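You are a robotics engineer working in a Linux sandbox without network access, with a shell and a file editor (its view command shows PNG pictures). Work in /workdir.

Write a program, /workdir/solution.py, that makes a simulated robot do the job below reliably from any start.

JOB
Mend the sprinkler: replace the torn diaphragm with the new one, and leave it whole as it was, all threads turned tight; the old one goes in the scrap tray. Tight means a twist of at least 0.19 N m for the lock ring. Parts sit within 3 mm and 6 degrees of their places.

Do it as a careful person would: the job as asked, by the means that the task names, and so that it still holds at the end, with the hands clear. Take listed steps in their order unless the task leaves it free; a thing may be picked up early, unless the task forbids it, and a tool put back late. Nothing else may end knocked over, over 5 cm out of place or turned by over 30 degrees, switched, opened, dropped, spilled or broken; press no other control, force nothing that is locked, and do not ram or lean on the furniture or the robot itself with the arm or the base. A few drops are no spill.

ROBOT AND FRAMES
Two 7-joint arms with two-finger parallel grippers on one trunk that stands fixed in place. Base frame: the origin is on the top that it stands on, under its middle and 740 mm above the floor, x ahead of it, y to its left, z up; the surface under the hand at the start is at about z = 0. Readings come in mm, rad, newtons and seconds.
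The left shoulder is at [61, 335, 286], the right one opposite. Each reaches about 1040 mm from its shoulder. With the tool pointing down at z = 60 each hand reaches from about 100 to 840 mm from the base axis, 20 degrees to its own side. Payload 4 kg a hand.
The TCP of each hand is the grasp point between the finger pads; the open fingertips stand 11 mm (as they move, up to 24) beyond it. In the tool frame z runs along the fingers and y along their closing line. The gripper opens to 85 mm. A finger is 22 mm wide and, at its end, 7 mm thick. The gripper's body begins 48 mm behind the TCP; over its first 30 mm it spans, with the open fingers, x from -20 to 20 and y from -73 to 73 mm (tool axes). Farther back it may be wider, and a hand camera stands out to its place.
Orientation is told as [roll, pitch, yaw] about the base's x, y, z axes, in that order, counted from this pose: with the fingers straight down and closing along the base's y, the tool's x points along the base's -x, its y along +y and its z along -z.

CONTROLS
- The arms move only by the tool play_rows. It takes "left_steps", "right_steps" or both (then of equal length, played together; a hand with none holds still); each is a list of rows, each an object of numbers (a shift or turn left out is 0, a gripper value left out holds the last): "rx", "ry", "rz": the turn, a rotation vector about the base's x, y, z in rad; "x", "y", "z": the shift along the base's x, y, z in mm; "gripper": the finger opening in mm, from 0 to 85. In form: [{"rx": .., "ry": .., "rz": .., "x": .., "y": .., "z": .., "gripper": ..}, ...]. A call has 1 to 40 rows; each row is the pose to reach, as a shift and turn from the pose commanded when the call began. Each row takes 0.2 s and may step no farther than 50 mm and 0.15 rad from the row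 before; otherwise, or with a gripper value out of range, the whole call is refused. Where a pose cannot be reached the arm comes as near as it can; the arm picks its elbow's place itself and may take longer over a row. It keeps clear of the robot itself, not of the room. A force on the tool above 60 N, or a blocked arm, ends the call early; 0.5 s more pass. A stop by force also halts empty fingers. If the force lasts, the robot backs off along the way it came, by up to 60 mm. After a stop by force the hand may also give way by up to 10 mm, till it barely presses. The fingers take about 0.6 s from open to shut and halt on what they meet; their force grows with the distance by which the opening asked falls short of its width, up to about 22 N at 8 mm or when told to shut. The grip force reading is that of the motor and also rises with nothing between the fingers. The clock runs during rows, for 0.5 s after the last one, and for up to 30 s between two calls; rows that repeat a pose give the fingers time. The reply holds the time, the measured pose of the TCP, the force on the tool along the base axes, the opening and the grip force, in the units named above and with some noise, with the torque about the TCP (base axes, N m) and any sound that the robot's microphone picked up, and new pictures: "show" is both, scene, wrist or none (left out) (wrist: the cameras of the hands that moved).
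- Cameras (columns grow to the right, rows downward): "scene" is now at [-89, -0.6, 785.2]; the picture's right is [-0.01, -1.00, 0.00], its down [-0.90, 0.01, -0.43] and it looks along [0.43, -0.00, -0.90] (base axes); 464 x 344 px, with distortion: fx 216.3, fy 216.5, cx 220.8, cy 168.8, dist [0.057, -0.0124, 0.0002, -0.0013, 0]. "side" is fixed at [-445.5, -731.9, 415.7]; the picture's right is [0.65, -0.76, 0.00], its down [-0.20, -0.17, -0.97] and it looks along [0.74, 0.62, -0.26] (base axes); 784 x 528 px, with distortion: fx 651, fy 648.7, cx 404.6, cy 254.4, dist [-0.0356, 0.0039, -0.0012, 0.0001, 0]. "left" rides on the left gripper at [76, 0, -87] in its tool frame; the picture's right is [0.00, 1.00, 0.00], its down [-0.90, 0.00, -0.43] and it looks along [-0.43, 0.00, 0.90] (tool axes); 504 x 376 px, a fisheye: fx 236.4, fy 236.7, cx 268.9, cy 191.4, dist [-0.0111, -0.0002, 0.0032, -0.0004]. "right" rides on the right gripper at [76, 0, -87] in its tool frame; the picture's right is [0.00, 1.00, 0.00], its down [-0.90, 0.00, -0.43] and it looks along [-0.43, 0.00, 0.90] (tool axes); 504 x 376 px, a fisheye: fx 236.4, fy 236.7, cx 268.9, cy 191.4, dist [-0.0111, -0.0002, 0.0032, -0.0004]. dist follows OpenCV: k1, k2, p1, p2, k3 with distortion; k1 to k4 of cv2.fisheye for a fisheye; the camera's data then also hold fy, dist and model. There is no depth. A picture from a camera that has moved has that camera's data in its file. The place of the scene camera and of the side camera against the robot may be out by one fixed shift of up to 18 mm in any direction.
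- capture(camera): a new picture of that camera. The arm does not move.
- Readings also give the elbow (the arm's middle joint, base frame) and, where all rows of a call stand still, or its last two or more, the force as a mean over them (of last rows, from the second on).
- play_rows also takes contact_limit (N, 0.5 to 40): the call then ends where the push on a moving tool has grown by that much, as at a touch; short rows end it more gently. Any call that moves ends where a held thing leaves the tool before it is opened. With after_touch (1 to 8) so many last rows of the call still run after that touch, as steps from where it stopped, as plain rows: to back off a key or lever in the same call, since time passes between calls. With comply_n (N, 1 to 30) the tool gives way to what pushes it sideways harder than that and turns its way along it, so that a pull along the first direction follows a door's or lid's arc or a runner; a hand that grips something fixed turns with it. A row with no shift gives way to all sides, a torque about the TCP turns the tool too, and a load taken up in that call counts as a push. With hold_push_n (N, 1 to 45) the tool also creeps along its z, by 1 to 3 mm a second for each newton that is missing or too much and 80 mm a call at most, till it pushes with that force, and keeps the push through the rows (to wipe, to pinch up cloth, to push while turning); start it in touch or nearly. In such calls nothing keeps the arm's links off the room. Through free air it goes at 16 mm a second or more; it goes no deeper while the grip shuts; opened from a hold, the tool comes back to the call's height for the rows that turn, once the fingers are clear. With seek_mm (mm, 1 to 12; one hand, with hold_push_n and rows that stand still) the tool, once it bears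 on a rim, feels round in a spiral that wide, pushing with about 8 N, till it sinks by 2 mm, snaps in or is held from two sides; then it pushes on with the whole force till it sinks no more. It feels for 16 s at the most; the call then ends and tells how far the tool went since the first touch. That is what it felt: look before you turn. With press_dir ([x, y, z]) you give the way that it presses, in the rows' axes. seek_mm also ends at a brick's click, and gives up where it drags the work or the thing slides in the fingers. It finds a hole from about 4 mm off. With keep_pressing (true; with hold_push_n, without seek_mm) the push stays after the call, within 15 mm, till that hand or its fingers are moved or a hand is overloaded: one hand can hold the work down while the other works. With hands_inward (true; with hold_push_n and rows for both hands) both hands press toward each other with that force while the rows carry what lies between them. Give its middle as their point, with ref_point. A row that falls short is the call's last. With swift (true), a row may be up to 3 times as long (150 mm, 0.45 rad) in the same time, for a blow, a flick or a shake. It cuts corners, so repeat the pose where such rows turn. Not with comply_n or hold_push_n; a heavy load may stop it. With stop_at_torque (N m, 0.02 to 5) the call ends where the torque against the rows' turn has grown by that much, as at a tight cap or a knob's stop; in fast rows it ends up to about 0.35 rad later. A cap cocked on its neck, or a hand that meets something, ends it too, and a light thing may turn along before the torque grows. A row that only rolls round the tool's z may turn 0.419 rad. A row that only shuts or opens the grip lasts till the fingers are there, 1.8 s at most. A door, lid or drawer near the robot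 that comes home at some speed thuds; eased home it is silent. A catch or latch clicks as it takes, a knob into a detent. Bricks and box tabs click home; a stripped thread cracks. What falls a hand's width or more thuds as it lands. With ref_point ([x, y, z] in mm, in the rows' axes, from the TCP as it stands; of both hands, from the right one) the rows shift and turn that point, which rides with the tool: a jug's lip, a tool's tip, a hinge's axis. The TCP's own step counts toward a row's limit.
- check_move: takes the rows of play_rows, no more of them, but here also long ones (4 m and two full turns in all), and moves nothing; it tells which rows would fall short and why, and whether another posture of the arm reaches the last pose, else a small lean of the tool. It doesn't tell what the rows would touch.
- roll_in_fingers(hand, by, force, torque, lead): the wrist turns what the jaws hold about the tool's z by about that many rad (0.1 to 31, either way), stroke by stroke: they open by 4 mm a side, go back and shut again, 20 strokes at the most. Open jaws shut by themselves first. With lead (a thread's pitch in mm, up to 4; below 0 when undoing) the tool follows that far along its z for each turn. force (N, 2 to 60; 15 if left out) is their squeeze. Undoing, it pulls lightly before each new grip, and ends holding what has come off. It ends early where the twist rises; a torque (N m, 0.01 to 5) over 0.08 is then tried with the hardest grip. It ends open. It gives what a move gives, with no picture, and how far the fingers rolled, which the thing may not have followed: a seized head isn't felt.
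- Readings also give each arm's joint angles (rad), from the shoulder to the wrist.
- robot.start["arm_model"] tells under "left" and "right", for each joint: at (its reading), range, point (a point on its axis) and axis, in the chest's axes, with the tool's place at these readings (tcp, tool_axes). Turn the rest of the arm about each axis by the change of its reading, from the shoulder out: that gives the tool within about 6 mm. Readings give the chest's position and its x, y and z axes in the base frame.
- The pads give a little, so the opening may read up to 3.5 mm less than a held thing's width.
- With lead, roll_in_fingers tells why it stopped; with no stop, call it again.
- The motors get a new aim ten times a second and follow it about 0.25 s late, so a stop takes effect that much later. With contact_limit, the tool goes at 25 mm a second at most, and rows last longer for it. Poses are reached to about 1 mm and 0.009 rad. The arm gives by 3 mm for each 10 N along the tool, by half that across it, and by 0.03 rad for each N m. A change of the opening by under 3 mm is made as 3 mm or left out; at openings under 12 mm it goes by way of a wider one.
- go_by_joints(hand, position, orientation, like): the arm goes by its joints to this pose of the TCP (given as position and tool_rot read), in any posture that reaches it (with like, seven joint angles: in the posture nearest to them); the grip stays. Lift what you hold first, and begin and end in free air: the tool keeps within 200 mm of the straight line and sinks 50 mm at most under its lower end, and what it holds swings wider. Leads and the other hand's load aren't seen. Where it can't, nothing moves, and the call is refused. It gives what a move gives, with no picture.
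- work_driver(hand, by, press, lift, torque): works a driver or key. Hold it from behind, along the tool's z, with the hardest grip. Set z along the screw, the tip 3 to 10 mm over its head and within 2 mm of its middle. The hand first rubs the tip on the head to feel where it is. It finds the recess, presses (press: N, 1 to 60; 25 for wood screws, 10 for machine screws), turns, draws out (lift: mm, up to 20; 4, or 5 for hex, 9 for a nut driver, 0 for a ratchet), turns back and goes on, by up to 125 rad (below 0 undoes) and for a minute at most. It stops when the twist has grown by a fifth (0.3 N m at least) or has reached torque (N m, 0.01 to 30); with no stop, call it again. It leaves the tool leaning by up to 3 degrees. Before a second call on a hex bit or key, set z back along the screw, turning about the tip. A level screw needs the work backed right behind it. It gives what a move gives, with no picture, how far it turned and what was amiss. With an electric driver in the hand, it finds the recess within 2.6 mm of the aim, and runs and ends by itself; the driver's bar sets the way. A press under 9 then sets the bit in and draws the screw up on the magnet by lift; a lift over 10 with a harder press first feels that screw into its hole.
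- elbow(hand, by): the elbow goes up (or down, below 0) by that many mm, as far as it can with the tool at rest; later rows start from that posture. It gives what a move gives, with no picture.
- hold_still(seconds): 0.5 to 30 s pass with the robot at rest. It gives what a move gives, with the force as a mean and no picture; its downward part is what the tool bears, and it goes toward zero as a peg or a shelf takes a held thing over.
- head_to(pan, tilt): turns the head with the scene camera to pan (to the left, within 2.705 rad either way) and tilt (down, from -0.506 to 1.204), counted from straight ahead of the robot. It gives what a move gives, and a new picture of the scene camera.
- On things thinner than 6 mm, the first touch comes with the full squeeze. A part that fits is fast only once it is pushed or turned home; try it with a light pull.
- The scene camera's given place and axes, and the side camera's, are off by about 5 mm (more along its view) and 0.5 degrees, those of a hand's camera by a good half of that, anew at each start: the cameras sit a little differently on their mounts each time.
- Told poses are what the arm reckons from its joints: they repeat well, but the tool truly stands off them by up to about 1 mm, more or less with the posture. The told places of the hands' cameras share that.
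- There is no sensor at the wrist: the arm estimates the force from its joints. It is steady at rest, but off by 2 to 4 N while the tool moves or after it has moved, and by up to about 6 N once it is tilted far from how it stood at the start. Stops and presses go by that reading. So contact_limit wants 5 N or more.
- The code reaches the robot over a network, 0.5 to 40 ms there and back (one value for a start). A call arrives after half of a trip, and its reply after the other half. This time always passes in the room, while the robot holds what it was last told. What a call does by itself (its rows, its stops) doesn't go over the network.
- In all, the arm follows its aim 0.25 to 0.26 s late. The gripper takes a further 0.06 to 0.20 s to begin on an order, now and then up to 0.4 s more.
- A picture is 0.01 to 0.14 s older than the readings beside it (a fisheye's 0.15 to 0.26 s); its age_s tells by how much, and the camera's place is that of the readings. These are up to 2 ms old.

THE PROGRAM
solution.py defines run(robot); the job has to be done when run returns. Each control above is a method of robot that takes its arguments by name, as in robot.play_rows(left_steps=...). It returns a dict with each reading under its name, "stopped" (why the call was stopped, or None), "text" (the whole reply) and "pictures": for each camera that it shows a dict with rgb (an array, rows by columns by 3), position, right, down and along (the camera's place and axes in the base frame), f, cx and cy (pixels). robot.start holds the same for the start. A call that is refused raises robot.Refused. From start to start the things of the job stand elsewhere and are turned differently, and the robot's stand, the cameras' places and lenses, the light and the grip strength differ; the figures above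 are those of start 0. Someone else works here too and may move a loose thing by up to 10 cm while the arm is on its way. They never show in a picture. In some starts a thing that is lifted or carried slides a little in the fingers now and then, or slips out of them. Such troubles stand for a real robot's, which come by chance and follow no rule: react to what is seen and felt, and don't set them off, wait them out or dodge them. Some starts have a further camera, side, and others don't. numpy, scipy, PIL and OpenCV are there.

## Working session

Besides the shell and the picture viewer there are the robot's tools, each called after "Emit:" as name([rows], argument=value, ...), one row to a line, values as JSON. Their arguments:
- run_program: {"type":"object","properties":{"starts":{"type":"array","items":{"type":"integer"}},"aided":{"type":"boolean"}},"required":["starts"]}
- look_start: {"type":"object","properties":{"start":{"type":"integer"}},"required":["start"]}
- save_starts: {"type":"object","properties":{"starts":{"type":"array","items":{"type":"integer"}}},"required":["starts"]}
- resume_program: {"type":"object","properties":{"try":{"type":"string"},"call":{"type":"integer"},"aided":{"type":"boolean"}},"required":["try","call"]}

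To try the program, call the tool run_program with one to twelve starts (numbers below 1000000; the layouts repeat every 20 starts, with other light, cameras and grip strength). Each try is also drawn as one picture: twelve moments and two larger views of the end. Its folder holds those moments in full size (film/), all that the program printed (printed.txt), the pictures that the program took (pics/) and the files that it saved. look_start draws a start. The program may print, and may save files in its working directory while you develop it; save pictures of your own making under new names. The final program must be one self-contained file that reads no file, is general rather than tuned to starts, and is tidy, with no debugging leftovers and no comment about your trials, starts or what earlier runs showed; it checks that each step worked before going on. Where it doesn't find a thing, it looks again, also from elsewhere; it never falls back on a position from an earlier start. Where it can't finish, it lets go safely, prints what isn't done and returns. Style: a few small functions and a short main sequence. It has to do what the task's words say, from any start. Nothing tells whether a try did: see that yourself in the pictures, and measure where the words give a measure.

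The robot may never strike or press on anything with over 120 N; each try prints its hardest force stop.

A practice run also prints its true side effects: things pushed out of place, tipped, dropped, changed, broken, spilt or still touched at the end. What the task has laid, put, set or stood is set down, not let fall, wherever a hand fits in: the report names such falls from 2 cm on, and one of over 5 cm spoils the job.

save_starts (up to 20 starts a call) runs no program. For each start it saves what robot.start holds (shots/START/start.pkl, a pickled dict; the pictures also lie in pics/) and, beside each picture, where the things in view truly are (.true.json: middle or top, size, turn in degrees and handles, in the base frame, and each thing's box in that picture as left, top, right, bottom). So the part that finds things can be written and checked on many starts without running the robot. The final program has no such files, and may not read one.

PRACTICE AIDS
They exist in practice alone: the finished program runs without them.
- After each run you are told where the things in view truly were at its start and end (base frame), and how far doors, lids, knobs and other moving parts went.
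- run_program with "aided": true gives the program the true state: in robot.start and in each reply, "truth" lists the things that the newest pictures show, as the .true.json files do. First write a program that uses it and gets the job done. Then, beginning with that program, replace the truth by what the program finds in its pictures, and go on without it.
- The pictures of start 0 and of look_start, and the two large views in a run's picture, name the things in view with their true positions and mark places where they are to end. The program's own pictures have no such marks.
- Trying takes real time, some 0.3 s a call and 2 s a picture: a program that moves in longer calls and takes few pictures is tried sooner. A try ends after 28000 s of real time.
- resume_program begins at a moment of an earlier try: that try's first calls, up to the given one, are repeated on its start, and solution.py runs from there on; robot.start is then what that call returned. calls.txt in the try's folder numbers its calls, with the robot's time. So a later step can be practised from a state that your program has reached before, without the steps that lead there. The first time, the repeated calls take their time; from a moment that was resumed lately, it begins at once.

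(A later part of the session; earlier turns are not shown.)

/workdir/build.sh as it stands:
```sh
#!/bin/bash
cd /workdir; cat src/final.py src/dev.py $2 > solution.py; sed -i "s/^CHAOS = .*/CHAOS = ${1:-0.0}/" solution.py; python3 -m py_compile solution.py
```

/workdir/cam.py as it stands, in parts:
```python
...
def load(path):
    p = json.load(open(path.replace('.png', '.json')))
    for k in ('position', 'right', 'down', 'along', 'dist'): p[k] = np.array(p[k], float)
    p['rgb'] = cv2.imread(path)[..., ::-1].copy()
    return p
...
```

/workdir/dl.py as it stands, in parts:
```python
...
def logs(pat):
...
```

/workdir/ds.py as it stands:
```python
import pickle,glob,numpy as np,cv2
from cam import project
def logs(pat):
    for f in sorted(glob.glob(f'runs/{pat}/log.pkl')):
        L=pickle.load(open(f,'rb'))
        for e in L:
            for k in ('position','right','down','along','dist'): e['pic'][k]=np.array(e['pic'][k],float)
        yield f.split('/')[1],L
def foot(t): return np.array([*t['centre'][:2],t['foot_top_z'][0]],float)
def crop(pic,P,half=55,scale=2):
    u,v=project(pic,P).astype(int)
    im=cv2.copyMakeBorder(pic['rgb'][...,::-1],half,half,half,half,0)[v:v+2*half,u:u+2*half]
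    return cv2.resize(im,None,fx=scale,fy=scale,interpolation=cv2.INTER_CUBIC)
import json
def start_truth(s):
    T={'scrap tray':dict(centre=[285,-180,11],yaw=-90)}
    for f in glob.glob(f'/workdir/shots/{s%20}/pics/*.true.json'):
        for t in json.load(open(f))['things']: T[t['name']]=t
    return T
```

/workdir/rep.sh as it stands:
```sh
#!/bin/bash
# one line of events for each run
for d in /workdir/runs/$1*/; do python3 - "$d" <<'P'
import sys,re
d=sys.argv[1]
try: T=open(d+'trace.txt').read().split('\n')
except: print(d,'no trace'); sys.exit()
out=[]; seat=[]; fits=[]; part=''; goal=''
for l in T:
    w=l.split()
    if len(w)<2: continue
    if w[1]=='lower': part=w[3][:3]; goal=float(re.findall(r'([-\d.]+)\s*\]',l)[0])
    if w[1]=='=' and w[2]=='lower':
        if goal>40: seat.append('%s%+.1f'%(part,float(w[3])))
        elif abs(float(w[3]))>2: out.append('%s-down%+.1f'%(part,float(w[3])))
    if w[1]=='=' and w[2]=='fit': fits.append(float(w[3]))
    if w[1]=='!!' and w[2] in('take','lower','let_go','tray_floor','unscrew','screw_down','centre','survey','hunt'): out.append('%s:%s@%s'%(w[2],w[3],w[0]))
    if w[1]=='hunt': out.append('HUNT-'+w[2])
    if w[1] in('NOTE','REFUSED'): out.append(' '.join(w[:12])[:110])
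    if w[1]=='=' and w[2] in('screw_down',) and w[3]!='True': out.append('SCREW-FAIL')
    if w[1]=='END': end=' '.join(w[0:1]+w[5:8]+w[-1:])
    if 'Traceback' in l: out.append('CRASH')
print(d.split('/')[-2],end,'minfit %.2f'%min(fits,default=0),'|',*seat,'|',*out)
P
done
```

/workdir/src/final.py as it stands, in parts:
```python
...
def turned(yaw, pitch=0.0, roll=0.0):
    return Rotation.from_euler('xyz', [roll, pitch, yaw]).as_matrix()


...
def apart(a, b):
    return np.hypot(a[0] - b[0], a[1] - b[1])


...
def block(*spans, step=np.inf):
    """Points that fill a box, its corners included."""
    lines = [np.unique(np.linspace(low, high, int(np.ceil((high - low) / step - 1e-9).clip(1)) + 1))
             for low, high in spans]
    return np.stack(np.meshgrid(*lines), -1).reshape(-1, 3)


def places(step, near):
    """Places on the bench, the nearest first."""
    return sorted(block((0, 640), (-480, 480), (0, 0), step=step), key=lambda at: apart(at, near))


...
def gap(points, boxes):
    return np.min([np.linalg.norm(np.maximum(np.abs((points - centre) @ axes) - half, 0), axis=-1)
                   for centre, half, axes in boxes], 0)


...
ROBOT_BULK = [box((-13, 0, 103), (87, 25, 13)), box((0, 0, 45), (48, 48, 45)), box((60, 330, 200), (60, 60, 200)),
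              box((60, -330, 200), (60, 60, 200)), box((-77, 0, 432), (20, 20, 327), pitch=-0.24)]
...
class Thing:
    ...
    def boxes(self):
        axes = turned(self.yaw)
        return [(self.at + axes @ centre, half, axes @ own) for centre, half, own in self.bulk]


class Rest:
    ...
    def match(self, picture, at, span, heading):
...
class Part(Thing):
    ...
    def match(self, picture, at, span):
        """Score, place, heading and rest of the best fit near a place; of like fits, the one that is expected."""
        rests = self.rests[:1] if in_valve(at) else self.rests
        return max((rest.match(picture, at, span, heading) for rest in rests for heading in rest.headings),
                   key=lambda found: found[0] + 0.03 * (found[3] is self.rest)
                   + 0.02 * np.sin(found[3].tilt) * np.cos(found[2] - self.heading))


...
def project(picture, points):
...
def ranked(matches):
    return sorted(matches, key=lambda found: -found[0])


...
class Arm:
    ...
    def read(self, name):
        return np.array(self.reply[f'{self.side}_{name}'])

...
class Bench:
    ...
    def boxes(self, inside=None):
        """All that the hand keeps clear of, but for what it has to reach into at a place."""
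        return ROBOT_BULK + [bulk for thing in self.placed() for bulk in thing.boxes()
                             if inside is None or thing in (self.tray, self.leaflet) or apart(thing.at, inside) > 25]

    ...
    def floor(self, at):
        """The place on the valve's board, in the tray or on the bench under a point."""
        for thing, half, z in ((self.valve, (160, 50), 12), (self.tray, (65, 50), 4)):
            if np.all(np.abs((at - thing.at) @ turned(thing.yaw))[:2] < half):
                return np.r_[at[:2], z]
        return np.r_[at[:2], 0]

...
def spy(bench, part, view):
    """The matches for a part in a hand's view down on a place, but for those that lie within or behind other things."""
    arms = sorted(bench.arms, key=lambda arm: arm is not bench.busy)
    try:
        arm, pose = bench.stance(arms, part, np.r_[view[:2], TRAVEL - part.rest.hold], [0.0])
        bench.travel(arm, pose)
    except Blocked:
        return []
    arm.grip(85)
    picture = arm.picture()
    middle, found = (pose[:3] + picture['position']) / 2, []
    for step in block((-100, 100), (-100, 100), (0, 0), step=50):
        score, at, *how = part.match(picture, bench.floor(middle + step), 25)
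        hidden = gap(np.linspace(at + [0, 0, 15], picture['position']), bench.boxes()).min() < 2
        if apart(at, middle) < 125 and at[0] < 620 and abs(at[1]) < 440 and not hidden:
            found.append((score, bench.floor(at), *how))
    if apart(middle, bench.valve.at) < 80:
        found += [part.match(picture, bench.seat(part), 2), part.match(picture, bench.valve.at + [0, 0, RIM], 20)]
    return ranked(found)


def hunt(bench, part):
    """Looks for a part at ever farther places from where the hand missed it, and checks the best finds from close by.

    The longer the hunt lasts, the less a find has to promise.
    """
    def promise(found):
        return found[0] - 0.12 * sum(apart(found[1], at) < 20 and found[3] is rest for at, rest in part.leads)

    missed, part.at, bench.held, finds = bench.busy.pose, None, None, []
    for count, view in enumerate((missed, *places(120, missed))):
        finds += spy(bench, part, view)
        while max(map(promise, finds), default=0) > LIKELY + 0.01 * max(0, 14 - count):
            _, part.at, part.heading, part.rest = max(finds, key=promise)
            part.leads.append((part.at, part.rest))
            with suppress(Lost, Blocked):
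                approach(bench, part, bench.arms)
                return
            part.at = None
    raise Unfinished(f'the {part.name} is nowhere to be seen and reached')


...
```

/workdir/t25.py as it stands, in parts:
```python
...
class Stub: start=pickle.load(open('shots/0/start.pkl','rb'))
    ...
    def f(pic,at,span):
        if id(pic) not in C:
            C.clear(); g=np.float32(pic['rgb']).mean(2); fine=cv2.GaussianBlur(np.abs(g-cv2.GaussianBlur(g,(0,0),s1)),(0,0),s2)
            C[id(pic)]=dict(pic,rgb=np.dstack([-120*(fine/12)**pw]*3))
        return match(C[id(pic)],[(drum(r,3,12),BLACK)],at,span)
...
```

View /tmp/a.png

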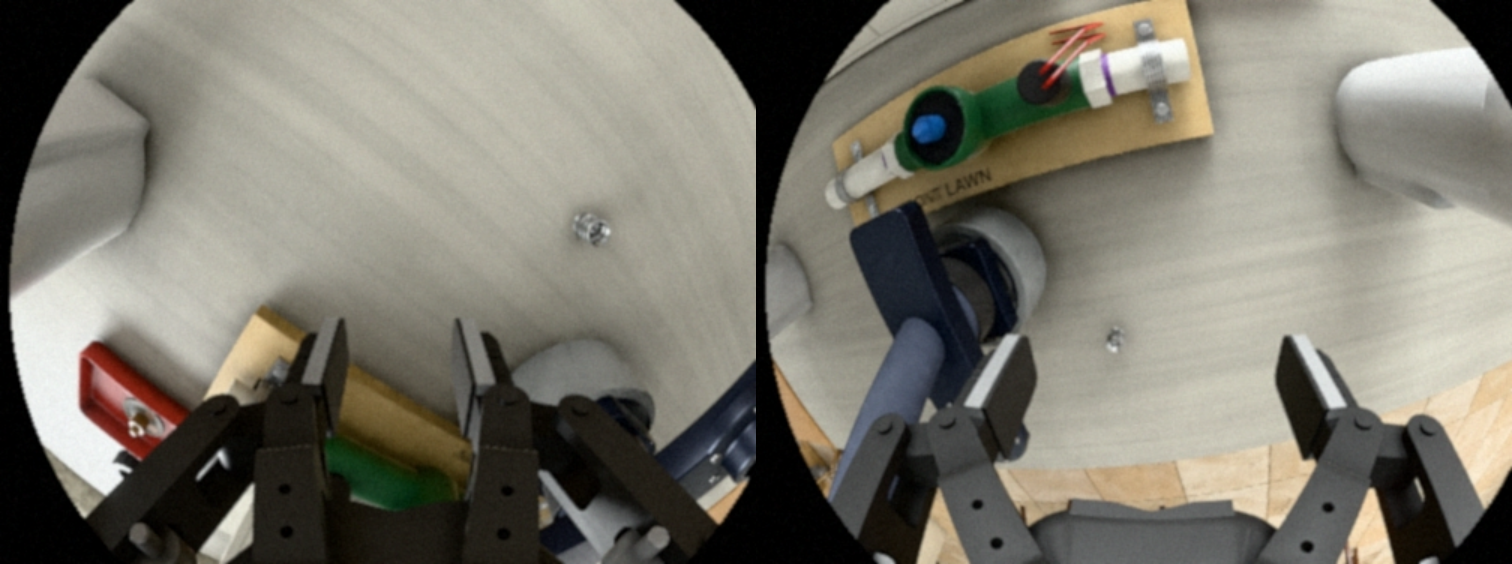

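```bash
cd /workdir && cat dl.py | head -30; cat > t49.py <<'EOF'
# spy window: old against new on logged pictures
from t43 import *
N={'lock':'lock ring','bonnet':'valve bonnet','spring':'valve spring','torn':'torn diaphragm','new':'diaphragm'}
def finds(b,part,e,half,step,rad):
    picture=dict(e['pic']); picture['position']=picture['position']-turned(*e['pose'][3:])@e['squint']-e['drift']
    middle,found=(e['pose'][:3]+picture['position'])/2,[]
    for s in block((-half,half),(-half,half),(0,0),step=step):
        score,at,*how=part.match(picture,b.floor(middle+s),step/2)
        hidden=gap(np.linspace(at+[0,0,15],picture['position']),b.boxes()).min()<2
        if apart(at,middle)<rad and at[0]<620 and abs(at[1])<440 and not hidden: found.append((score,b.floor(at),*how))
    return middle,ranked(found)
rows=[]
for n,L in logs(sys.argv[1]):
    tr=open(f'runs/{n}/trace.txt').read().split('\n'); cur=None; cnt=0
    for l in tr:
        w=l.split()
        if len(w)>2 and w[1]=='hunt': cur=w[2]; cnt=0
        if len(w)>2 and w[1]=='PIC' and cur and 'spy' in L[int(w[2])]['tag']:
            cnt+=1
            if cnt>3: continue
            e=L[int(w[2])]; b=Bench(Stub)
            for t,v in zip((b.valve,b.tray,b.leaflet),e['parts']['things']): t.at,t.yaw=v
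            for p in b.parts: p.at=e['parts'][p.name]
            part=[p for p in b.parts if p.name.split()[0]==cur][0]; t=e['truth'].get(N[cur]); r=[]
            for cfg in ((100,50,125),(120,60,145)):
                mid,F=finds(b,part,e,*cfg)
                hit=[f[0] for f in F if t and apart(f[1],t['centre'])<15]; miss=[f[0] for f in F if not t or apart(f[1],t['centre'])>30]
                r+=[max(hit,default=0),max(miss,default=0)]
            d=apart(mid,t['centre']) if t and t['centre'][2]<40 else 999
            rows.append((cur,d,*r))
            if d<150 and (r[2]<r[0]-.04 or d>120) or r[3]>r[1]+.08 and r[3]>.5: print(n,w[2],cur,'d %.0f'%d,np.array(r),flush=True)
for k in N:
    R=np.array([r[1:] for r in rows if r[0]==k])
    if len(R): m=R[:,0]<120; print(k,len(R),m.sum(),'hit',R[m,1].mean().round(3),R[m,3].mean().round(3),'false mean',R[:,2].mean().round(3),R[:,4].mean().round(3),'false>.55',(R[:,2]>.55).sum(),(R[:,4]>.55).sum())
EOF
export OMP_NUM_THREADS=1; (timeout 550 python3 t49.py '04*' > /tmp/o1 2>&1 &) ; timeout 550 python3 t49.py '03[1-9]*' > /tmp/o2 2>&1; sleep 3; cat /tmp/o1 /tmp/o2
```

```text
import pickle,glob,numpy as np,cv2
from ds import foot,crop,start_truth
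def logs(pat):
    for f in sorted(glob.glob(f'/workdir/runs/{pat}/log2.pkl')):
        L=pickle.load(open(f,'rb'))
        for e in L:
            e['pic']['rgb']=cv2.imdecode(e['pic']['rgb'],1)
            for k in ('position','right','down','along','dist'): e['pic'][k]=np.array(e['pic'][k],float)
            if e['squint'] is not None and e['side']!='scene':
                y=e['pose'][3]; e['pic']['position']=e['pic']['position']-np.array([[np.cos(y),-np.sin(y),0],[np.sin(y),np.cos(y),0],[0,0,1]])@e['squint']-e.get('drift',0)
        yield f.split('/')[3],L
041_start174 22 bonnet d 41 [0.8  0.36 0.75 0.36]
047_start192 8 bonnet d 95 [0.77 0.31 0.73 0.28]
049_start192 22 new d 122 [0.85 0.27 0.84 0.33]
049_start198 15 spring d 130 [0.   0.49 0.66 0.49]
049_start198 16 spring d 122 [0.   0.54 0.66 0.54]
lock 1 1 hit 0.797 0.797 false mean 0.338 0.387 false>.55 0 0
bonnet 7 5 hit 0.737 0.759 false mean 0.322 0.332 false>.55 0 0
spring 11 2 hit 0.738 0.739 false mean 0.452 0.468 false>.55 0 0
new 6 5 hit 0.836 0.852 false mean 0.297 0.352 false>.55 0 0
031_start76 17 spring d 102 [0.7  0.46 0.71 0.54]
032_start81 23 spring d 121 [0.  0.4 0.  0.4]
032_start81 126 spring d 121 [0.   0.41 0.   0.41]
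032_start81 142 spring d 121 [0.   0.43 0.   0.43]
032_start81 143 spring d 150 [0.   0.45 0.   0.45]
032_start84 9 spring d 135 [0.   0.39 0.6  0.41]
032_start84 10 spring d 136 [0.   0.44 0.52 0.44]
032_start84 28 spring d 136 [0.   0.43 0.5  0.43]
032_start85 12 torn d 149 [0.   0.35 0.   0.31]
032_start85 80 torn d 145 [0.   0.35 0.   0.35]
```

```bash
cd /workdir && pkill -f t49.py; python3 - <<'EOF'
p='src/final.py'; s=open(p).read()
def rep(a,b):
    global s
    assert s.count(a)==1,a
    s=s.replace(a,b)
rep("""def places(step, near):
    \"\"\"Places on the bench, the nearest first.\"\"\"
    return sorted(block((0, 640),""","""def places(step, near, rear=0):
    \"\"\"Places on the bench from x = rear on, the nearest first.\"\"\"
    return sorted(block((rear, 640),""")
rep("""    for step in block((-100, 100), (-100, 100), (0, 0), step=50):
        score, at, *how = part.match(picture, bench.floor(middle + step), 25)""","""    for step in block((-120, 120), (-120, 120), (0, 0), step=60):
        score, at, *how = part.match(picture, bench.floor(middle + step), 30)""")
rep("if apart(at, middle) < 125 and at[0] < 620 and","if apart(at, middle) < 145 and -170 < at[0] < 620 and")
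rep("*places(120, missed))","*places(120, missed, -80))")
open(p,'w').write(s)
EOF
awk 'length>120' src/final.py; ./build.sh; python3 - <<'EOF'
# where are the bench's edges in the base frame, and how far do moved things go?
import glob,re,numpy as np
from ds import start_truth
print([ (s,start_truth(s)['lock ring']['centre'][:2],start_truth(s)['diaphragm']['centre'][:2]) for s in range(20)])
EOF
```

```text
[(0, [160.0, 20.0], [126.0, -205.0]), (1, [260.0, 120.0], [171.0, -133.0]), (2, [160.0, 20.0], [45.0, -194.0]), (3, [420.0, 40.0], [230.0, 127.0]), (4, [260.0, 120.0], [110.0, -22.0]), (5, [310.0, 70.0], [200.0, -81.0]), (6, [160.0, 120.0], [155.0, -85.0]), (7, [160.0, 70.0], [108.0, -150.0]), (8, [260.0, 70.0], [375.0, -18.0]), (9, [310.0, 70.0], [130.0, -79.0]), (10, [260.0, 70.0], [200.0, -131.0]), (11, [160.0, 120.0], [94.0, -198.0]), (12, [210.0, 20.0], [96.0, -23.0]), (13, [210.0, 70.0], [305.0, 40.0]), (14, [260.0, 120.0], [402.0, 147.0]), (15, [260.0, 120.0], [158.0, -123.0]), (16, [110.0, 20.0], [39.0, -170.0]), (17, [210.0, 170.0], [311.0, 225.0]), (18, [110.0, -30.0], [-5.0, -208.0]), (19, [210.0, 70.0], [134.0, -149.0])]
```

Emit:
run_program(starts=[198,210,211,212,213,214,215,216,217,218,219,220], aided=true)

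```text
start 198: the program ran to its end; ended at 636 s after 415 calls; force stops 0; side effects: none; picture: runs/050_start198/film.png
truly, at the start (base frame, mm): diaphragm middle [-5.0, -208.0, 11.0], turned -109.0 degrees; valve bonnet middle [110.0, -30.0, 80.0], turned -90.0 degrees; lock ring middle [110.0, -30.0, 60.0], turned -90.0 degrees; valve scrap top [235.0, -230.0, 4.0], turned -90.0 degrees; leaflet middle [320.0, 86.0, 133.0], turned -94.0 degrees; scrap tray middle [235.0, -230.0, 11.0], turned -90.0 degrees
truly, at the end (base frame, mm): diaphragm middle [109.0, -30.0, 69.0], turned 86.0 degrees; valve bonnet middle [111.0, -30.0, 80.0], turned -89.0 degrees; lock ring middle [110.0, -30.0, 60.0], turned -66.0 degrees; torn diaphragm middle [236.0, -229.0, 15.0], turned -89.0 degrees; valve scrap top [235.0, -231.0, 4.0], turned -90.0 degrees

start 210: the program ran to its end; ended at 684 s after 421 calls; force stops 0; side effects: none; picture: runs/050_start210/film.png
truly, at the start (base frame, mm): diaphragm middle [200.0, -131.0, 11.0], turned -171.0 degrees; valve bonnet middle [260.0, 70.0, 80.0], turned -90.0 degrees; lock ring middle [260.0, 70.0, 60.0], turned -90.0 degrees; valve scrap top [385.0, -130.0, 4.0], turned -90.0 degrees; leaflet middle [574.0, 204.0, 133.0], turned -87.0 degrees; scrap tray middle [385.0, -130.0, 11.0], turned -90.0 degrees
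truly, at the end (base frame, mm): diaphragm middle [260.0, 70.0, 69.0], turned -99.0 degrees; valve bonnet middle [260.0, 70.0, 80.0], turned -89.0 degrees; lock ring middle [260.0, 70.0, 60.0], turned 44.0 degrees; torn diaphragm middle [385.0, -131.0, 15.0], turned -57.0 degrees; valve scrap top [385.0, -130.0, 4.0], turned -90.0 degrees

start 211: the program ran to its end; ended at 576 s after 352 calls; force stops 0; side effects: none; picture: runs/050_start211/film.png
truly, at the start (base frame, mm): diaphragm middle [94.0, -198.0, 11.0], turned 63.0 degrees; valve bonnet middle [160.0, 120.0, 80.0], turned -90.0 degrees; lock ring middle [160.0, 120.0, 60.0], turned -90.0 degrees; valve scrap top [251.0, -104.0, 4.0], turned 81.0 degrees; leaflet middle [481.0, 172.0, 133.0], turned -81.0 degrees; scrap tray middle [251.0, -104.0, 11.0], turned 81.0 degrees
truly, at the end (base frame, mm): diaphragm middle [160.0, 120.0, 69.0], turned 34.0 degrees; valve spring middle [160.0, 119.0, 81.0], turned -91.0 degrees; valve bonnet middle [160.0, 119.0, 80.0], turned -93.0 degrees; lock ring middle [160.0, 120.0, 60.0], turned 38.0 degrees; torn diaphragm middle [251.0, -105.0, 15.0], turned -101.0 degrees; valve scrap top [251.0, -104.0, 4.0], turned 81.0 degrees; long divider middle [231.0, -810.0, 24.0], turned -90.0 degrees

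start 212: the program ran to its end; ended at 561 s after 334 calls; force stops 0; side effects: none; picture: runs/050_start212/film.png
truly, at the start (base frame, mm): diaphragm middle [96.0, -23.0, 11.0], turned -164.0 degrees; valve bonnet middle [210.0, 20.0, 80.0], turned -90.0 degrees; lock ring middle [210.0, 20.0, 60.0], turned -90.0 degrees; valve scrap top [335.0, -180.0, 4.0], turned -90.0 degrees; leaflet middle [449.0, 121.0, 133.0], turned -96.0 degrees; scrap tray middle [335.0, -180.0, 11.0], turned -90.0 degrees
truly, at the end (base frame, mm): diaphragm middle [210.0, 19.0, 69.0], turned 35.0 degrees; valve bonnet middle [210.0, 20.0, 80.0], turned -90.0 degrees; lock ring middle [210.0, 20.0, 60.0], turned 41.0 degrees; torn diaphragm middle [335.0, -180.0, 15.0], turned -98.0 degrees; valve scrap top [335.0, -181.0, 4.0], turned -90.0 degrees

start 213: the program ran to its end; ended at 506 s after 303 calls; force stops 0; side effects: none; picture: runs/050_start213/film.png
truly, at the start (base frame, mm): diaphragm middle [305.0, 40.0, 11.0], turned -101.0 degrees; valve bonnet middle [210.0, 70.0, 80.0], turned -90.0 degrees; lock ring middle [210.0, 70.0, 60.0], turned -90.0 degrees; valve scrap top [285.0, -196.0, 4.0], turned 86.0 degrees; leaflet middle [534.0, 85.0, 133.0], turned -86.0 degrees; scrap tray middle [285.0, -196.0, 11.0], turned 86.0 degrees
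truly, at the end (base frame, mm): diaphragm middle [210.0, 70.0, 69.0], turned -114.0 degrees; valve bonnet middle [210.0, 70.0, 80.0], turned -89.0 degrees; lock ring middle [210.0, 70.0, 60.0], turned 42.0 degrees; torn diaphragm middle [284.0, -195.0, 15.0], turned -55.0 degrees; valve scrap top [285.0, -197.0, 4.0], turned 86.0 degrees

start 214: the program ran to its end; ended at 545 s after 332 calls; force stops 0; side effects: none; picture: runs/050_start214/film.png
truly, at the start (base frame, mm): diaphragm middle [402.0, 147.0, 11.0], turned 45.0 degrees; valve bonnet middle [260.0, 120.0, 80.0], turned -90.0 degrees; lock ring middle [260.0, 120.0, 60.0], turned -90.0 degrees; valve scrap top [385.0, -80.0, 4.0], turned -90.0 degrees; scrap tray middle [385.0, -80.0, 11.0], turned -90.0 degrees; leaflet middle [597.0, 97.0, 133.0], turned -85.0 degrees
truly, at the end (base frame, mm): diaphragm middle [260.0, 120.0, 69.0], turned 121.0 degrees; valve bonnet middle [260.0, 121.0, 80.0], turned -87.0 degrees; lock ring middle [260.0, 120.0, 60.0], turned 34.0 degrees; torn diaphragm middle [385.0, -80.0, 15.0], turned -61.0 degrees; valve scrap top [385.0, -80.0, 4.0], turned -90.0 degrees; long divider middle [331.0, -810.0, 24.0], turned -90.0 degrees; long divider middle [298.0, -810.0, 24.0], turned -90.0 degrees; short divider middle [265.0, -810.0, 24.0], turned -90.0 degrees; short divider middle [232.0, -810.0, 24.0], turned -90.0 degrees; slotted block middle [265.0, -810.0, 9.0], turned -90.0 degrees; name plate middle [199.0, -810.0, 25.0], turned -90.0 degrees

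start 215: the program ran to its end; ended at 1293 s after 534 calls; force stops 0; side effects: none; picture: runs/050_start215/film.png
truly, at the start (base frame, mm): diaphragm middle [158.0, -123.0, 11.0], turned 76.0 degrees; valve bonnet middle [260.0, 120.0, 80.0], turned -90.0 degrees; lock ring middle [260.0, 120.0, 60.0], turned -90.0 degrees; valve scrap top [385.0, -80.0, 4.0], turned -90.0 degrees; leaflet middle [538.0, 216.0, 133.0], turned -87.0 degrees; scrap tray middle [385.0, -80.0, 11.0], turned -90.0 degrees
truly, at the end (base frame, mm): diaphragm middle [158.0, -123.0, 11.0], turned 76.0 degrees; valve bonnet middle [380.0, 200.0, 19.0], turned -92.0 degrees; lock ring middle [380.0, 100.0, 10.0], turned -113.0 degrees; torn diaphragm middle [260.0, 120.0, 69.0], turned -90.0 degrees; valve scrap top [385.0, -80.0, 4.0], turned -90.0 degrees; long divider middle [331.0, -810.0, 24.0], turned -90.0 degrees; long divider middle [298.0, -810.0, 24.0], turned -90.0 degrees; short divider middle [265.0, -810.0, 24.0], turned -90.0 degrees; short divider middle [232.0, -810.0, 24.0], turned -90.0 degrees; slotted block middle [265.0, -810.0, 9.0], turned -90.0 degrees; name plate middle [199.0, -810.0, 25.0], turned -90.0 degrees
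Stopped: the spring is nowhere to be seen and reached. Not done: lay the spring aside; put the torn diaphragm in the tray; fit the new diaphragm; fit the spring; fit the bonnet; screw the lock ring tight

start 216: the program ran to its end; ended at 621 s after 430 calls; force stops 0; side effects: none; picture: runs/050_start216/film.png
truly, at the start (base frame, mm): diaphragm middle [39.0, -170.0, 11.0], turned -80.0 degrees; valve bonnet middle [110.0, 20.0, 80.0], turned -90.0 degrees; lock ring middle [110.0, 20.0, 60.0], turned -90.0 degrees; valve scrap top [235.0, -180.0, 4.0], turned -90.0 degrees; leaflet middle [429.0, -19.0, 133.0], turned -86.0 degrees; scrap tray middle [235.0, -180.0, 11.0], turned -90.0 degrees
truly, at the end (base frame, mm): diaphragm middle [110.0, 20.0, 69.0], turned 79.0 degrees; valve bonnet middle [110.0, 19.0, 80.0], turned -90.0 degrees; lock ring middle [110.0, 20.0, 60.0], turned -87.0 degrees; torn diaphragm middle [235.0, -181.0, 15.0], turned -90.0 degrees; valve scrap top [235.0, -180.0, 4.0], turned -90.0 degrees

start 217: the program ran to its end; ended at 508 s after 309 calls; force stops 0; side effects: none; picture: runs/050_start217/film.png
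truly, at the start (base frame, mm): diaphragm middle [311.0, 225.0, 11.0], turned 47.0 degrees; valve bonnet middle [210.0, 170.0, 80.0], turned -90.0 degrees; lock ring middle [210.0, 170.0, 60.0], turned -90.0 degrees; valve scrap top [335.0, -30.0, 4.0], turned -90.0 degrees; scrap tray middle [335.0, -30.0, 11.0], turned -90.0 degrees; leaflet middle [528.0, 252.0, 133.0], turned -96.0 degrees
truly, at the end (base frame, mm): diaphragm middle [210.0, 170.0, 69.0], turned 158.0 degrees; valve bonnet middle [210.0, 170.0, 80.0], turned -97.0 degrees; lock ring middle [210.0, 170.0, 60.0], turned 41.0 degrees; torn diaphragm middle [334.0, -32.0, 15.0], turned -100.0 degrees; valve scrap top [335.0, -30.0, 4.0], turned -90.0 degrees; long divider middle [281.0, -760.0, 24.0], turned -90.0 degrees; long divider middle [248.0, -760.0, 24.0], turned -90.0 degrees; short divider middle [215.0, -760.0, 24.0], turned -90.0 degrees; short divider middle [182.0, -760.0, 24.0], turned -90.0 degrees; glazed lid middle [420.0, -760.0, 14.0], turned -90.0 degrees; slotted block middle [215.0, -760.0, 9.0], turned -90.0 degrees; name plate middle [149.0, -760.0, 25.0], turned -90.0 degrees

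start 218: the program ran to its end; ended at 638 s after 413 calls; force stops 0; side effects: none; picture: runs/050_start218/film.png
truly, at the start (base frame, mm): diaphragm middle [-5.0, -208.0, 11.0], turned -109.0 degrees; valve bonnet middle [110.0, -30.0, 80.0], turned -90.0 degrees; lock ring middle [110.0, -30.0, 60.0], turned -90.0 degrees; valve scrap top [235.0, -230.0, 4.0], turned -90.0 degrees; leaflet middle [320.0, 86.0, 133.0], turned -94.0 degrees; scrap tray middle [235.0, -230.0, 11.0], turned -90.0 degrees
truly, at the end (base frame, mm): diaphragm middle [110.0, -30.0, 69.0], turned 85.0 degrees; valve bonnet middle [110.0, -30.0, 80.0], turned -89.0 degrees; lock ring middle [110.0, -30.0, 60.0], turned -59.0 degrees; torn diaphragm middle [235.0, -230.0, 15.0], turned -89.0 degrees; valve scrap top [235.0, -230.0, 4.0], turned -90.0 degrees

start 219: the program ran to its end; ended at 498 s after 299 calls; force stops 0; side effects: none; picture: runs/050_start219/film.png
truly, at the start (base frame, mm): diaphragm middle [134.0, -149.0, 11.0], turned -151.0 degrees; valve bonnet middle [210.0, 70.0, 80.0], turned -90.0 degrees; lock ring middle [210.0, 70.0, 60.0], turned -90.0 degrees; valve scrap top [335.0, -130.0, 4.0], turned -90.0 degrees; leaflet middle [441.0, 188.0, 133.0], turned -73.0 degrees; scrap tray middle [335.0, -130.0, 11.0], turned -90.0 degrees
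truly, at the end (base frame, mm): diaphragm middle [210.0, 70.0, 69.0], turned -53.0 degrees; valve bonnet middle [210.0, 70.0, 80.0], turned -91.0 degrees; lock ring middle [210.0, 70.0, 60.0], turned 43.0 degrees; torn diaphragm middle [334.0, -131.0, 15.0], turned -55.0 degrees; valve scrap top [335.0, -130.0, 4.0], turned -90.0 degrees

start 220: the program ran to its end; ended at 520 s after 300 calls; force stops 0; side effects: none; picture: runs/050_start220/film.png
truly, at the start (base frame, mm): diaphragm middle [126.0, -205.0, 11.0], turned 53.0 degrees; valve bonnet middle [160.0, 20.0, 80.0], turned -90.0 degrees; lock ring middle [160.0, 20.0, 60.0], turned -90.0 degrees; valve scrap top [285.0, -180.0, 4.0], turned -90.0 degrees; leaflet middle [399.0, 142.0, 133.0], turned -101.0 degrees; scrap tray middle [285.0, -180.0, 11.0], turned -90.0 degrees
truly, at the end (base frame, mm): diaphragm middle [160.0, 19.0, 69.0], turned 167.0 degrees; valve bonnet middle [160.0, 20.0, 80.0], turned -89.0 degrees; lock ring middle [160.0, 20.0, 60.0], turned 49.0 degrees; torn diaphragm middle [286.0, -180.0, 15.0], turned -110.0 degrees; valve scrap top [285.0, -180.0, 4.0], turned -90.0 degrees
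```

```bash
cd /workdir; ./rep.sh 050 | cut -c1-200; sed -n '/bring  spring/,$p' runs/050_start215/trace.txt | cut -c1-210 | head -30; grep -o "spr\[[^]]*\][/0-9]*" runs/050_start215/trace.txt | uniq -c
```

```text
050_start198 636.0 [110.01 -29.82 0. left minfit 0.51 | new-0.5 spr-2.4 bon-0.3 loc-0.2 |
050_start210 684.2 [260.02 69.73 0. left minfit 0.13 | new-0.2 spr-3.2 bon+0.0 loc-0.2 | take:Lost@316.6 HUNT-spring
050_start211 576.3 [160.18 119.97 0. right minfit 0.60 | new-0.2 spr-1.0 bon-0.6 loc-0.1 |
050_start212 560.7 [209.39 19.11 0. left minfit 0.60 | new-0.8 spr-1.8 bon+0.0 loc-0.3 | tor-down+4.2
050_start213 505.8 [210.02 70.25 0. left minfit 0.46 | new-0.7 spr-0.7 bon-0.2 loc-0.3 | 306.6 NOTE play_rows ['the left tool went since the first touch: [2.2,
050_start214 545.3 [260.15 119.87 0. left minfit 0.53 | new+1.4 spr-0.5 bon-0.2 loc-0.3 | lower:Lost@225.6 HUNT-spring spr-down-4.4
050_start215 1292.6 [260.16 119.8 0. left minfit 0.66 | | 224.1 NOTE go_by_joints ['heard: thud', 'stopped (left hand): the held thing left lower:Lost@225.2 HUNT-spring 351.1 REFUSED go_by_joints it f
050_start216 621.2 [109.76 19.6 0. left minfit 0.57 | new-0.4 spr-1.9 bon-0.5 loc+0.1 |
050_start217 508.4 [209.99 170.08 0. right minfit 0.56 | new+0.3 spr-2.8 bon+0.0 loc+0.1 | spr-down-2.6
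050_start218 638.1 [109.82 -29.17 0. left minfit 0.47 | new-0.2 spr-2.1 bon-0.4 loc+0.3 |
050_start219 497.8 [210.11 70. 0. left minfit 0.59 | new-0.3 spr-2.4 bon-0.6 loc-0.6 |
050_start220 519.6 [159.71 20.27 0. left minfit 0.57 | new+0.1 spr-2.6 bon-0.3 loc-0.3 |
 209.7 bring  spring
 209.7   take  spring (left,right)
 217.6     . #117 [10]   [260.3 119.9  99.7] yaw 2.032 w 25.5 F [-2.1 -0.5  0.9] Tz 0.14
 221.0   = take (left,0.00)
 221.0   lay_aside  left spring (left) 0.00
 221.0     lower  left spring [160. -20.   0.] 0.00
 224.1       NOTE go_by_joints ['heard: thud', 'stopped (left hand): the held thing left the tool; the commanded pose is now the measured one']
 225.2     !! lower Lost 
 225.2   !! lay_aside Lost 
 225.2   hunt  spring
 231.5     PIC 9 #130 left dia[158, -123, 0] spr[53, -3, -2]/90 bon[380, 200, 0] rin[380, 100, 0] torn[260, 120, 58] tra[385, -80, 0]
 231.5     = best (0.51,[60.89 -4.49  0.  ],0.00,tilt0) (0.38,[204.04  61.43   0.  ],0.00,tilt0)
 241.7     PIC 10 #136 left dia[158, -123, 0] spr[53, -3, -2]/90 bon[380, 200, 0] rin[380, 100, 0] torn[260, 120, 58] tra[385, -80, 0]
 241.7     = best (0.55,[54.47 -5.91  0.  ],5.50,tilt90) (0.55,[54.45 -5.92  0.  ],5.50,tilt90)
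 252.4     PIC 11 #142 left dia[158, -123, 0] spr[53, -3, -2]/90 bon[380, 200, 0] rin[380, 100, 0] torn[260, 120, 58] tra[385, -80, 0]
 252.4     = best (0.45,[216.6 -35.   12. ],0.00,tilt90) (0.21,[ 209.77 -293.9     0.  ],0.52,tilt90)
 263.3     PIC 12 #148 left dia[158, -123, 0] spr[53, -3, -2]/90 bon[380, 200, 0] rin[380, 100, 0] torn[260, 120, 58] tra[385, -80, 0]
 263.3     = best (0.38,[313.52  77.99   0.  ],0.00,tilt0) (0.37,[294.79  41.13  12.  ],0.00,tilt0)
 263.3     = way_out ([160.   120.   165.     2.39   0.     0.  ],[160.   120.   165.     2.39   0.     0.  ])
 269.9     = way_out ([280.     0.   165.     2.01   0.     0.  ],[280.     0.   165.     2.01   0.     0.  ])
 291.1     PIC 13 #161 right dia[158, -123, 0] spr[53, -3, -2]/90 bon[380, 200, 0] rin[380, 100, 0] torn[260, 120, 58] tra[385, -80, 0]
 291.1     = best (0.45,[222.93 208.08  12.  ],0.00,tilt0) (0.45,[257.07 107.62  62.  ],0.00,tilt0)
 291.1     = way_out ([  40.   -120.    165.      1.98    0.      0.  ],[  40.   -120.    165.      1.98    0.      0.  ])
 297.6     = way_out ([160.   120.   165.     2.39   0.     0.  ],[160.   120.   165.     2.39   0.     0.  ])
 321.0     PIC 14 #174 left dia[158, -123, 0] spr[53, -3, -2]/90 bon[380, 200, 0] rin[380, 100, 0] torn[260, 120, 58] tra[385, -80, 0]
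 321.0     = best (0.32,[ 135.31 -124.45    0.  ],0.00,tilt0) (0.31,[ 135.3  -124.61    0.  ],0.00,tilt0)
 332.1     PIC 15 #180 left dia[158, -123, 0] spr[53, -3, -2]/90 bon[380, 200, 0] rin[380, 100, 0] torn[260, 120, 58] tra[385, -80, 0]
 332.1     = best (0.39,[223.43 -50.81   0.  ],0.00,tilt0) (0.31,[331.6  -85.87   0.  ],0.00,tilt0)
 332.1     = way_out ([ 40.   120.   165.     2.66   0.     0.  ],[ 40.   120.   165.     2.66   0.     0.  ])
 342.3     = way_out ([ 280.   -120.    165.      2.03    0.      0.  ],[ 280.   -120.    165.      2.03    0.      0.  ])
      1 spr[260, 120, 73]
     25 spr[53, -3, -2]/90
```

View /workdir/runs/050_start215/film.png

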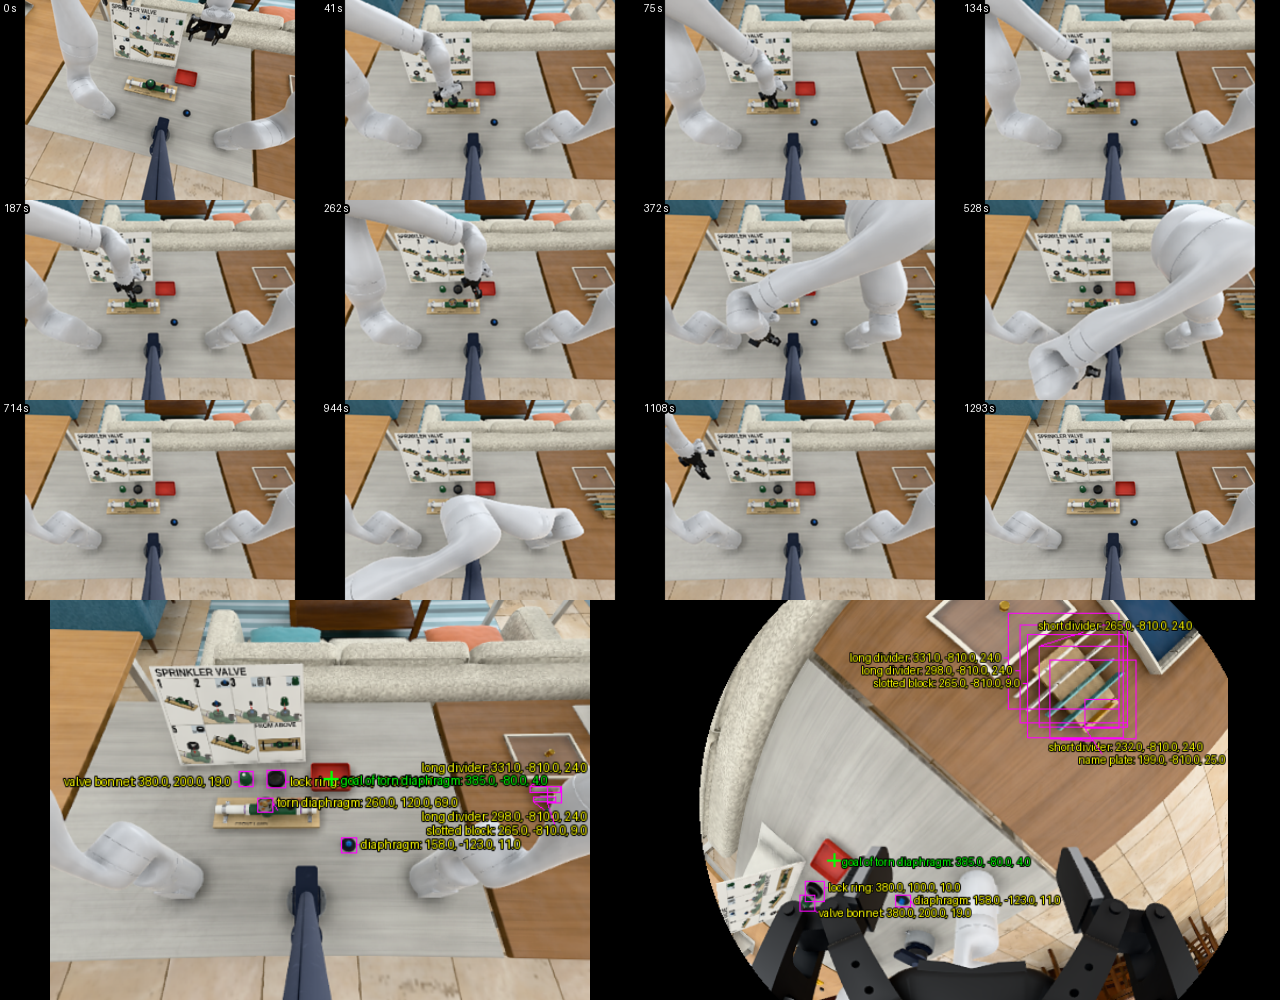

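```bash
cd /workdir && cat > t50.py <<'EOF'
# collect real landing places
from t43 import *
N={'lock':'lock ring','bonnet':'valve bonnet','spring':'valve spring','torn':'torn diaphragm','new':'diaphragm'}
D=[]
for f in sorted(glob.glob('runs/0[2-9][0-9]_*/trace.txt')):
    n=f.split('/')[1]; tr=open(f).read().split('\n')
    if not any('DROP' in l or 'left the tool' in l for l in tr): continue
    try: L=pickle.load(open(f'runs/{n}/log2.pkl','rb'))
    except Exception: continue
    cause=cur=None
    for l in tr:
        w=l.split()
        if len(w)<3: continue
        if w[1]=='DROP': cause='chaos'
        elif 'left the tool' in l or 'the held thing left' in l: cause=cause or 'real'
        if w[1]=='hunt' and cause: cur=(w[2],cause); cause=None
        if w[1]=='PIC' and cur:
            e=L[int(w[2])]; t=e['truth'].get(N.get(cur[0]))
            if t:
                D.append(dict(run=n,part=cur[0],cause=cur[1],t=t,parts=e['parts'],pic=int(w[2]))); cur=None
pickle.dump(D,open('falls.pkl','wb'))
print(len(D),collections.Counter((d['part'],d['cause']) for d in D))
for d in D:
    if d['cause']=='real': print(d['run'],d['part'],d['t']['centre'],d['t']['tilt'],'things' in d['parts'])
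EOF
python3 t50.py; python3 - <<'EOF'
from t43 import *
L=dict(logs('050_start215'))['050_start215']
ims=[]
for i in (9,10,13):
    p=L[i]['pic']; im=cv2.resize(p['rgb'][...,::-1],None,fx=3,fy=3,interpolation=cv2.INTER_CUBIC)
    for c,h,ax in ROBOT_BULK[:2]:
        P=block(*[(-x,x) for x in h],step=6); P=P[(np.abs(np.abs(P)-h)<1e-6).sum(1)>=2]@ax.T+c
        u,v=project(p,P)
        for a,bb in zip(u,v): cv2.circle(im,(int(3*a+1),int(3*bb+1)),1,(0,0,255),-1)
    u,v=project(p,np.array([[30,-3,40.]])); u,v=int(3*u[0]),int(3*v[0])
    im=cv2.copyMakeBorder(im,300,300,300,300,cv2.BORDER_CONSTANT); ims.append(im[v:v+600,u:u+600])
cv2.imwrite('/tmp/a.png',np.hstack(ims))
EOF
```

```text
52 Counter({('spring', 'chaos'): 18, ('bonnet', 'chaos'): 10, ('new', 'chaos'): 9, ('lock', 'chaos'): 7, ('torn', 'chaos'): 7, ('spring', 'real'): 1})
050_start215 spring [53.0, -3.0, 7.0] 90 True
```

View /tmp/a.png

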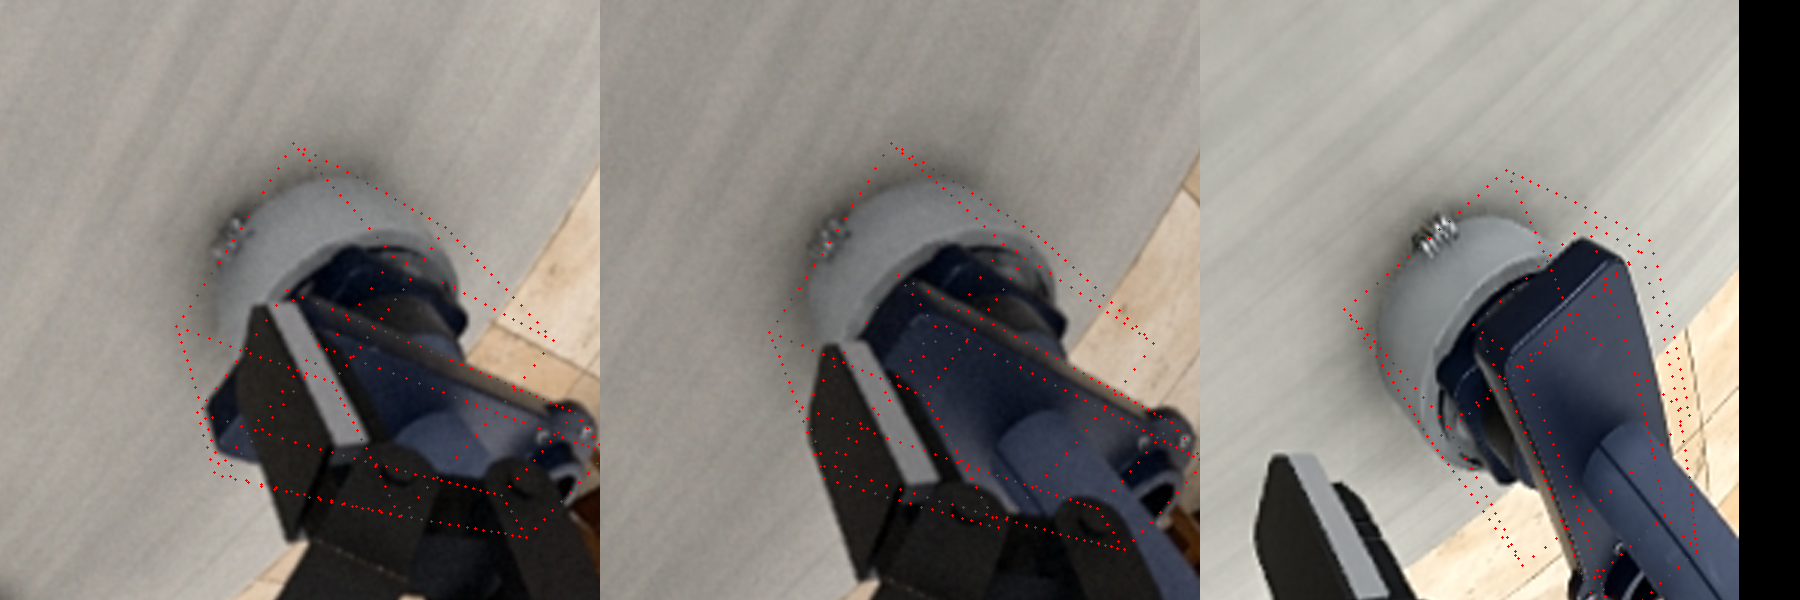

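```bash
cd /workdir && sed -i "s/or 'left the tool' in l for l in tr/or 'held thing left' in l for l in tr/" t50.py && python3 t50.py; grep -l "Lost" runs/0[3-5]*/trace.txt | wc -l; for f in runs/0[3-5]*/trace.txt; do if ! grep -q DROP $f; then grep -H -m1 "!! lower Lost\|!! lay_aside Lost" $f; fi; done | cut -c1-80; grep -B3 -A3 -m1 "lower Lost" runs/050_start214/trace.txt | cut -c1-220
```

```text
62 Counter({('spring', 'chaos'): 18, ('bonnet', 'chaos'): 10, ('new', 'chaos'): 9, ('lock', 'chaos'): 7, ('torn', 'chaos'): 7, ('spring', 'real'): 6, ('new', 'real'): 3, ('bonnet', 'real'): 2})
022_start35 new [159.0, -342.0, 10.0] 136 False
028_start34 spring [98.0, -29.0, 7.0] 90 True
033_start102 new [43.0, -163.0, 11.0] 0 True
033_start112 spring [333.0, 40.0, 7.0] 90 True
033_start118 spring [-90.0, -149.0, 7.0] 90 True
041_start174 bonnet [108.0, -269.0, -6.0] 180 True
041_start182 spring [206.0, -162.0, 7.0] 90 True
047_start192 bonnet [308.0, -43.0, 19.0] 100 True
049_start192 new [427.0, -188.0, 10.0] 135 True
050_start214 spring [166.0, -38.0, 7.0] 90 True
050_start215 spring [53.0, -3.0, 7.0] 90 True
44
runs/033_start102/trace.txt: 286.5   !! lower Lost 
runs/033_start112/trace.txt: 519.0     !! lower Lost 
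runs/033_start118/trace.txt: 312.8     !! lower Lost 
runs/041_start174/trace.txt: 219.1     !! lower Lost 
runs/041_start182/trace.txt: 224.8     !! lower Lost 
runs/049_start192/trace.txt: 450.2     !! lower Lost 
runs/050_start214/trace.txt: 225.6     !! lower Lost 
runs/050_start215/trace.txt: 225.2     !! lower Lost 
 221.9   lay_aside  left spring (left) 0.00
 221.9     lower  left spring [160. -20.   0.] 0.00
 224.5       . #121   STOP the held thing left th [160.  -20.3 164.7] yaw 2.454 w 0.0 F [-1.5 -0.7 -1.3] Tz 0.01
 225.6     !! lower Lost 
 225.6   !! lay_aside Lost 
 225.6   hunt  spring
 231.9     PIC 9 #128 left dia[402, 147, 0] spr[166, -38, -2]/90 bon[400, 260, 0] rin[380, 60, 0] torn[260, 120, 58] tra[385, -80, 0]
```

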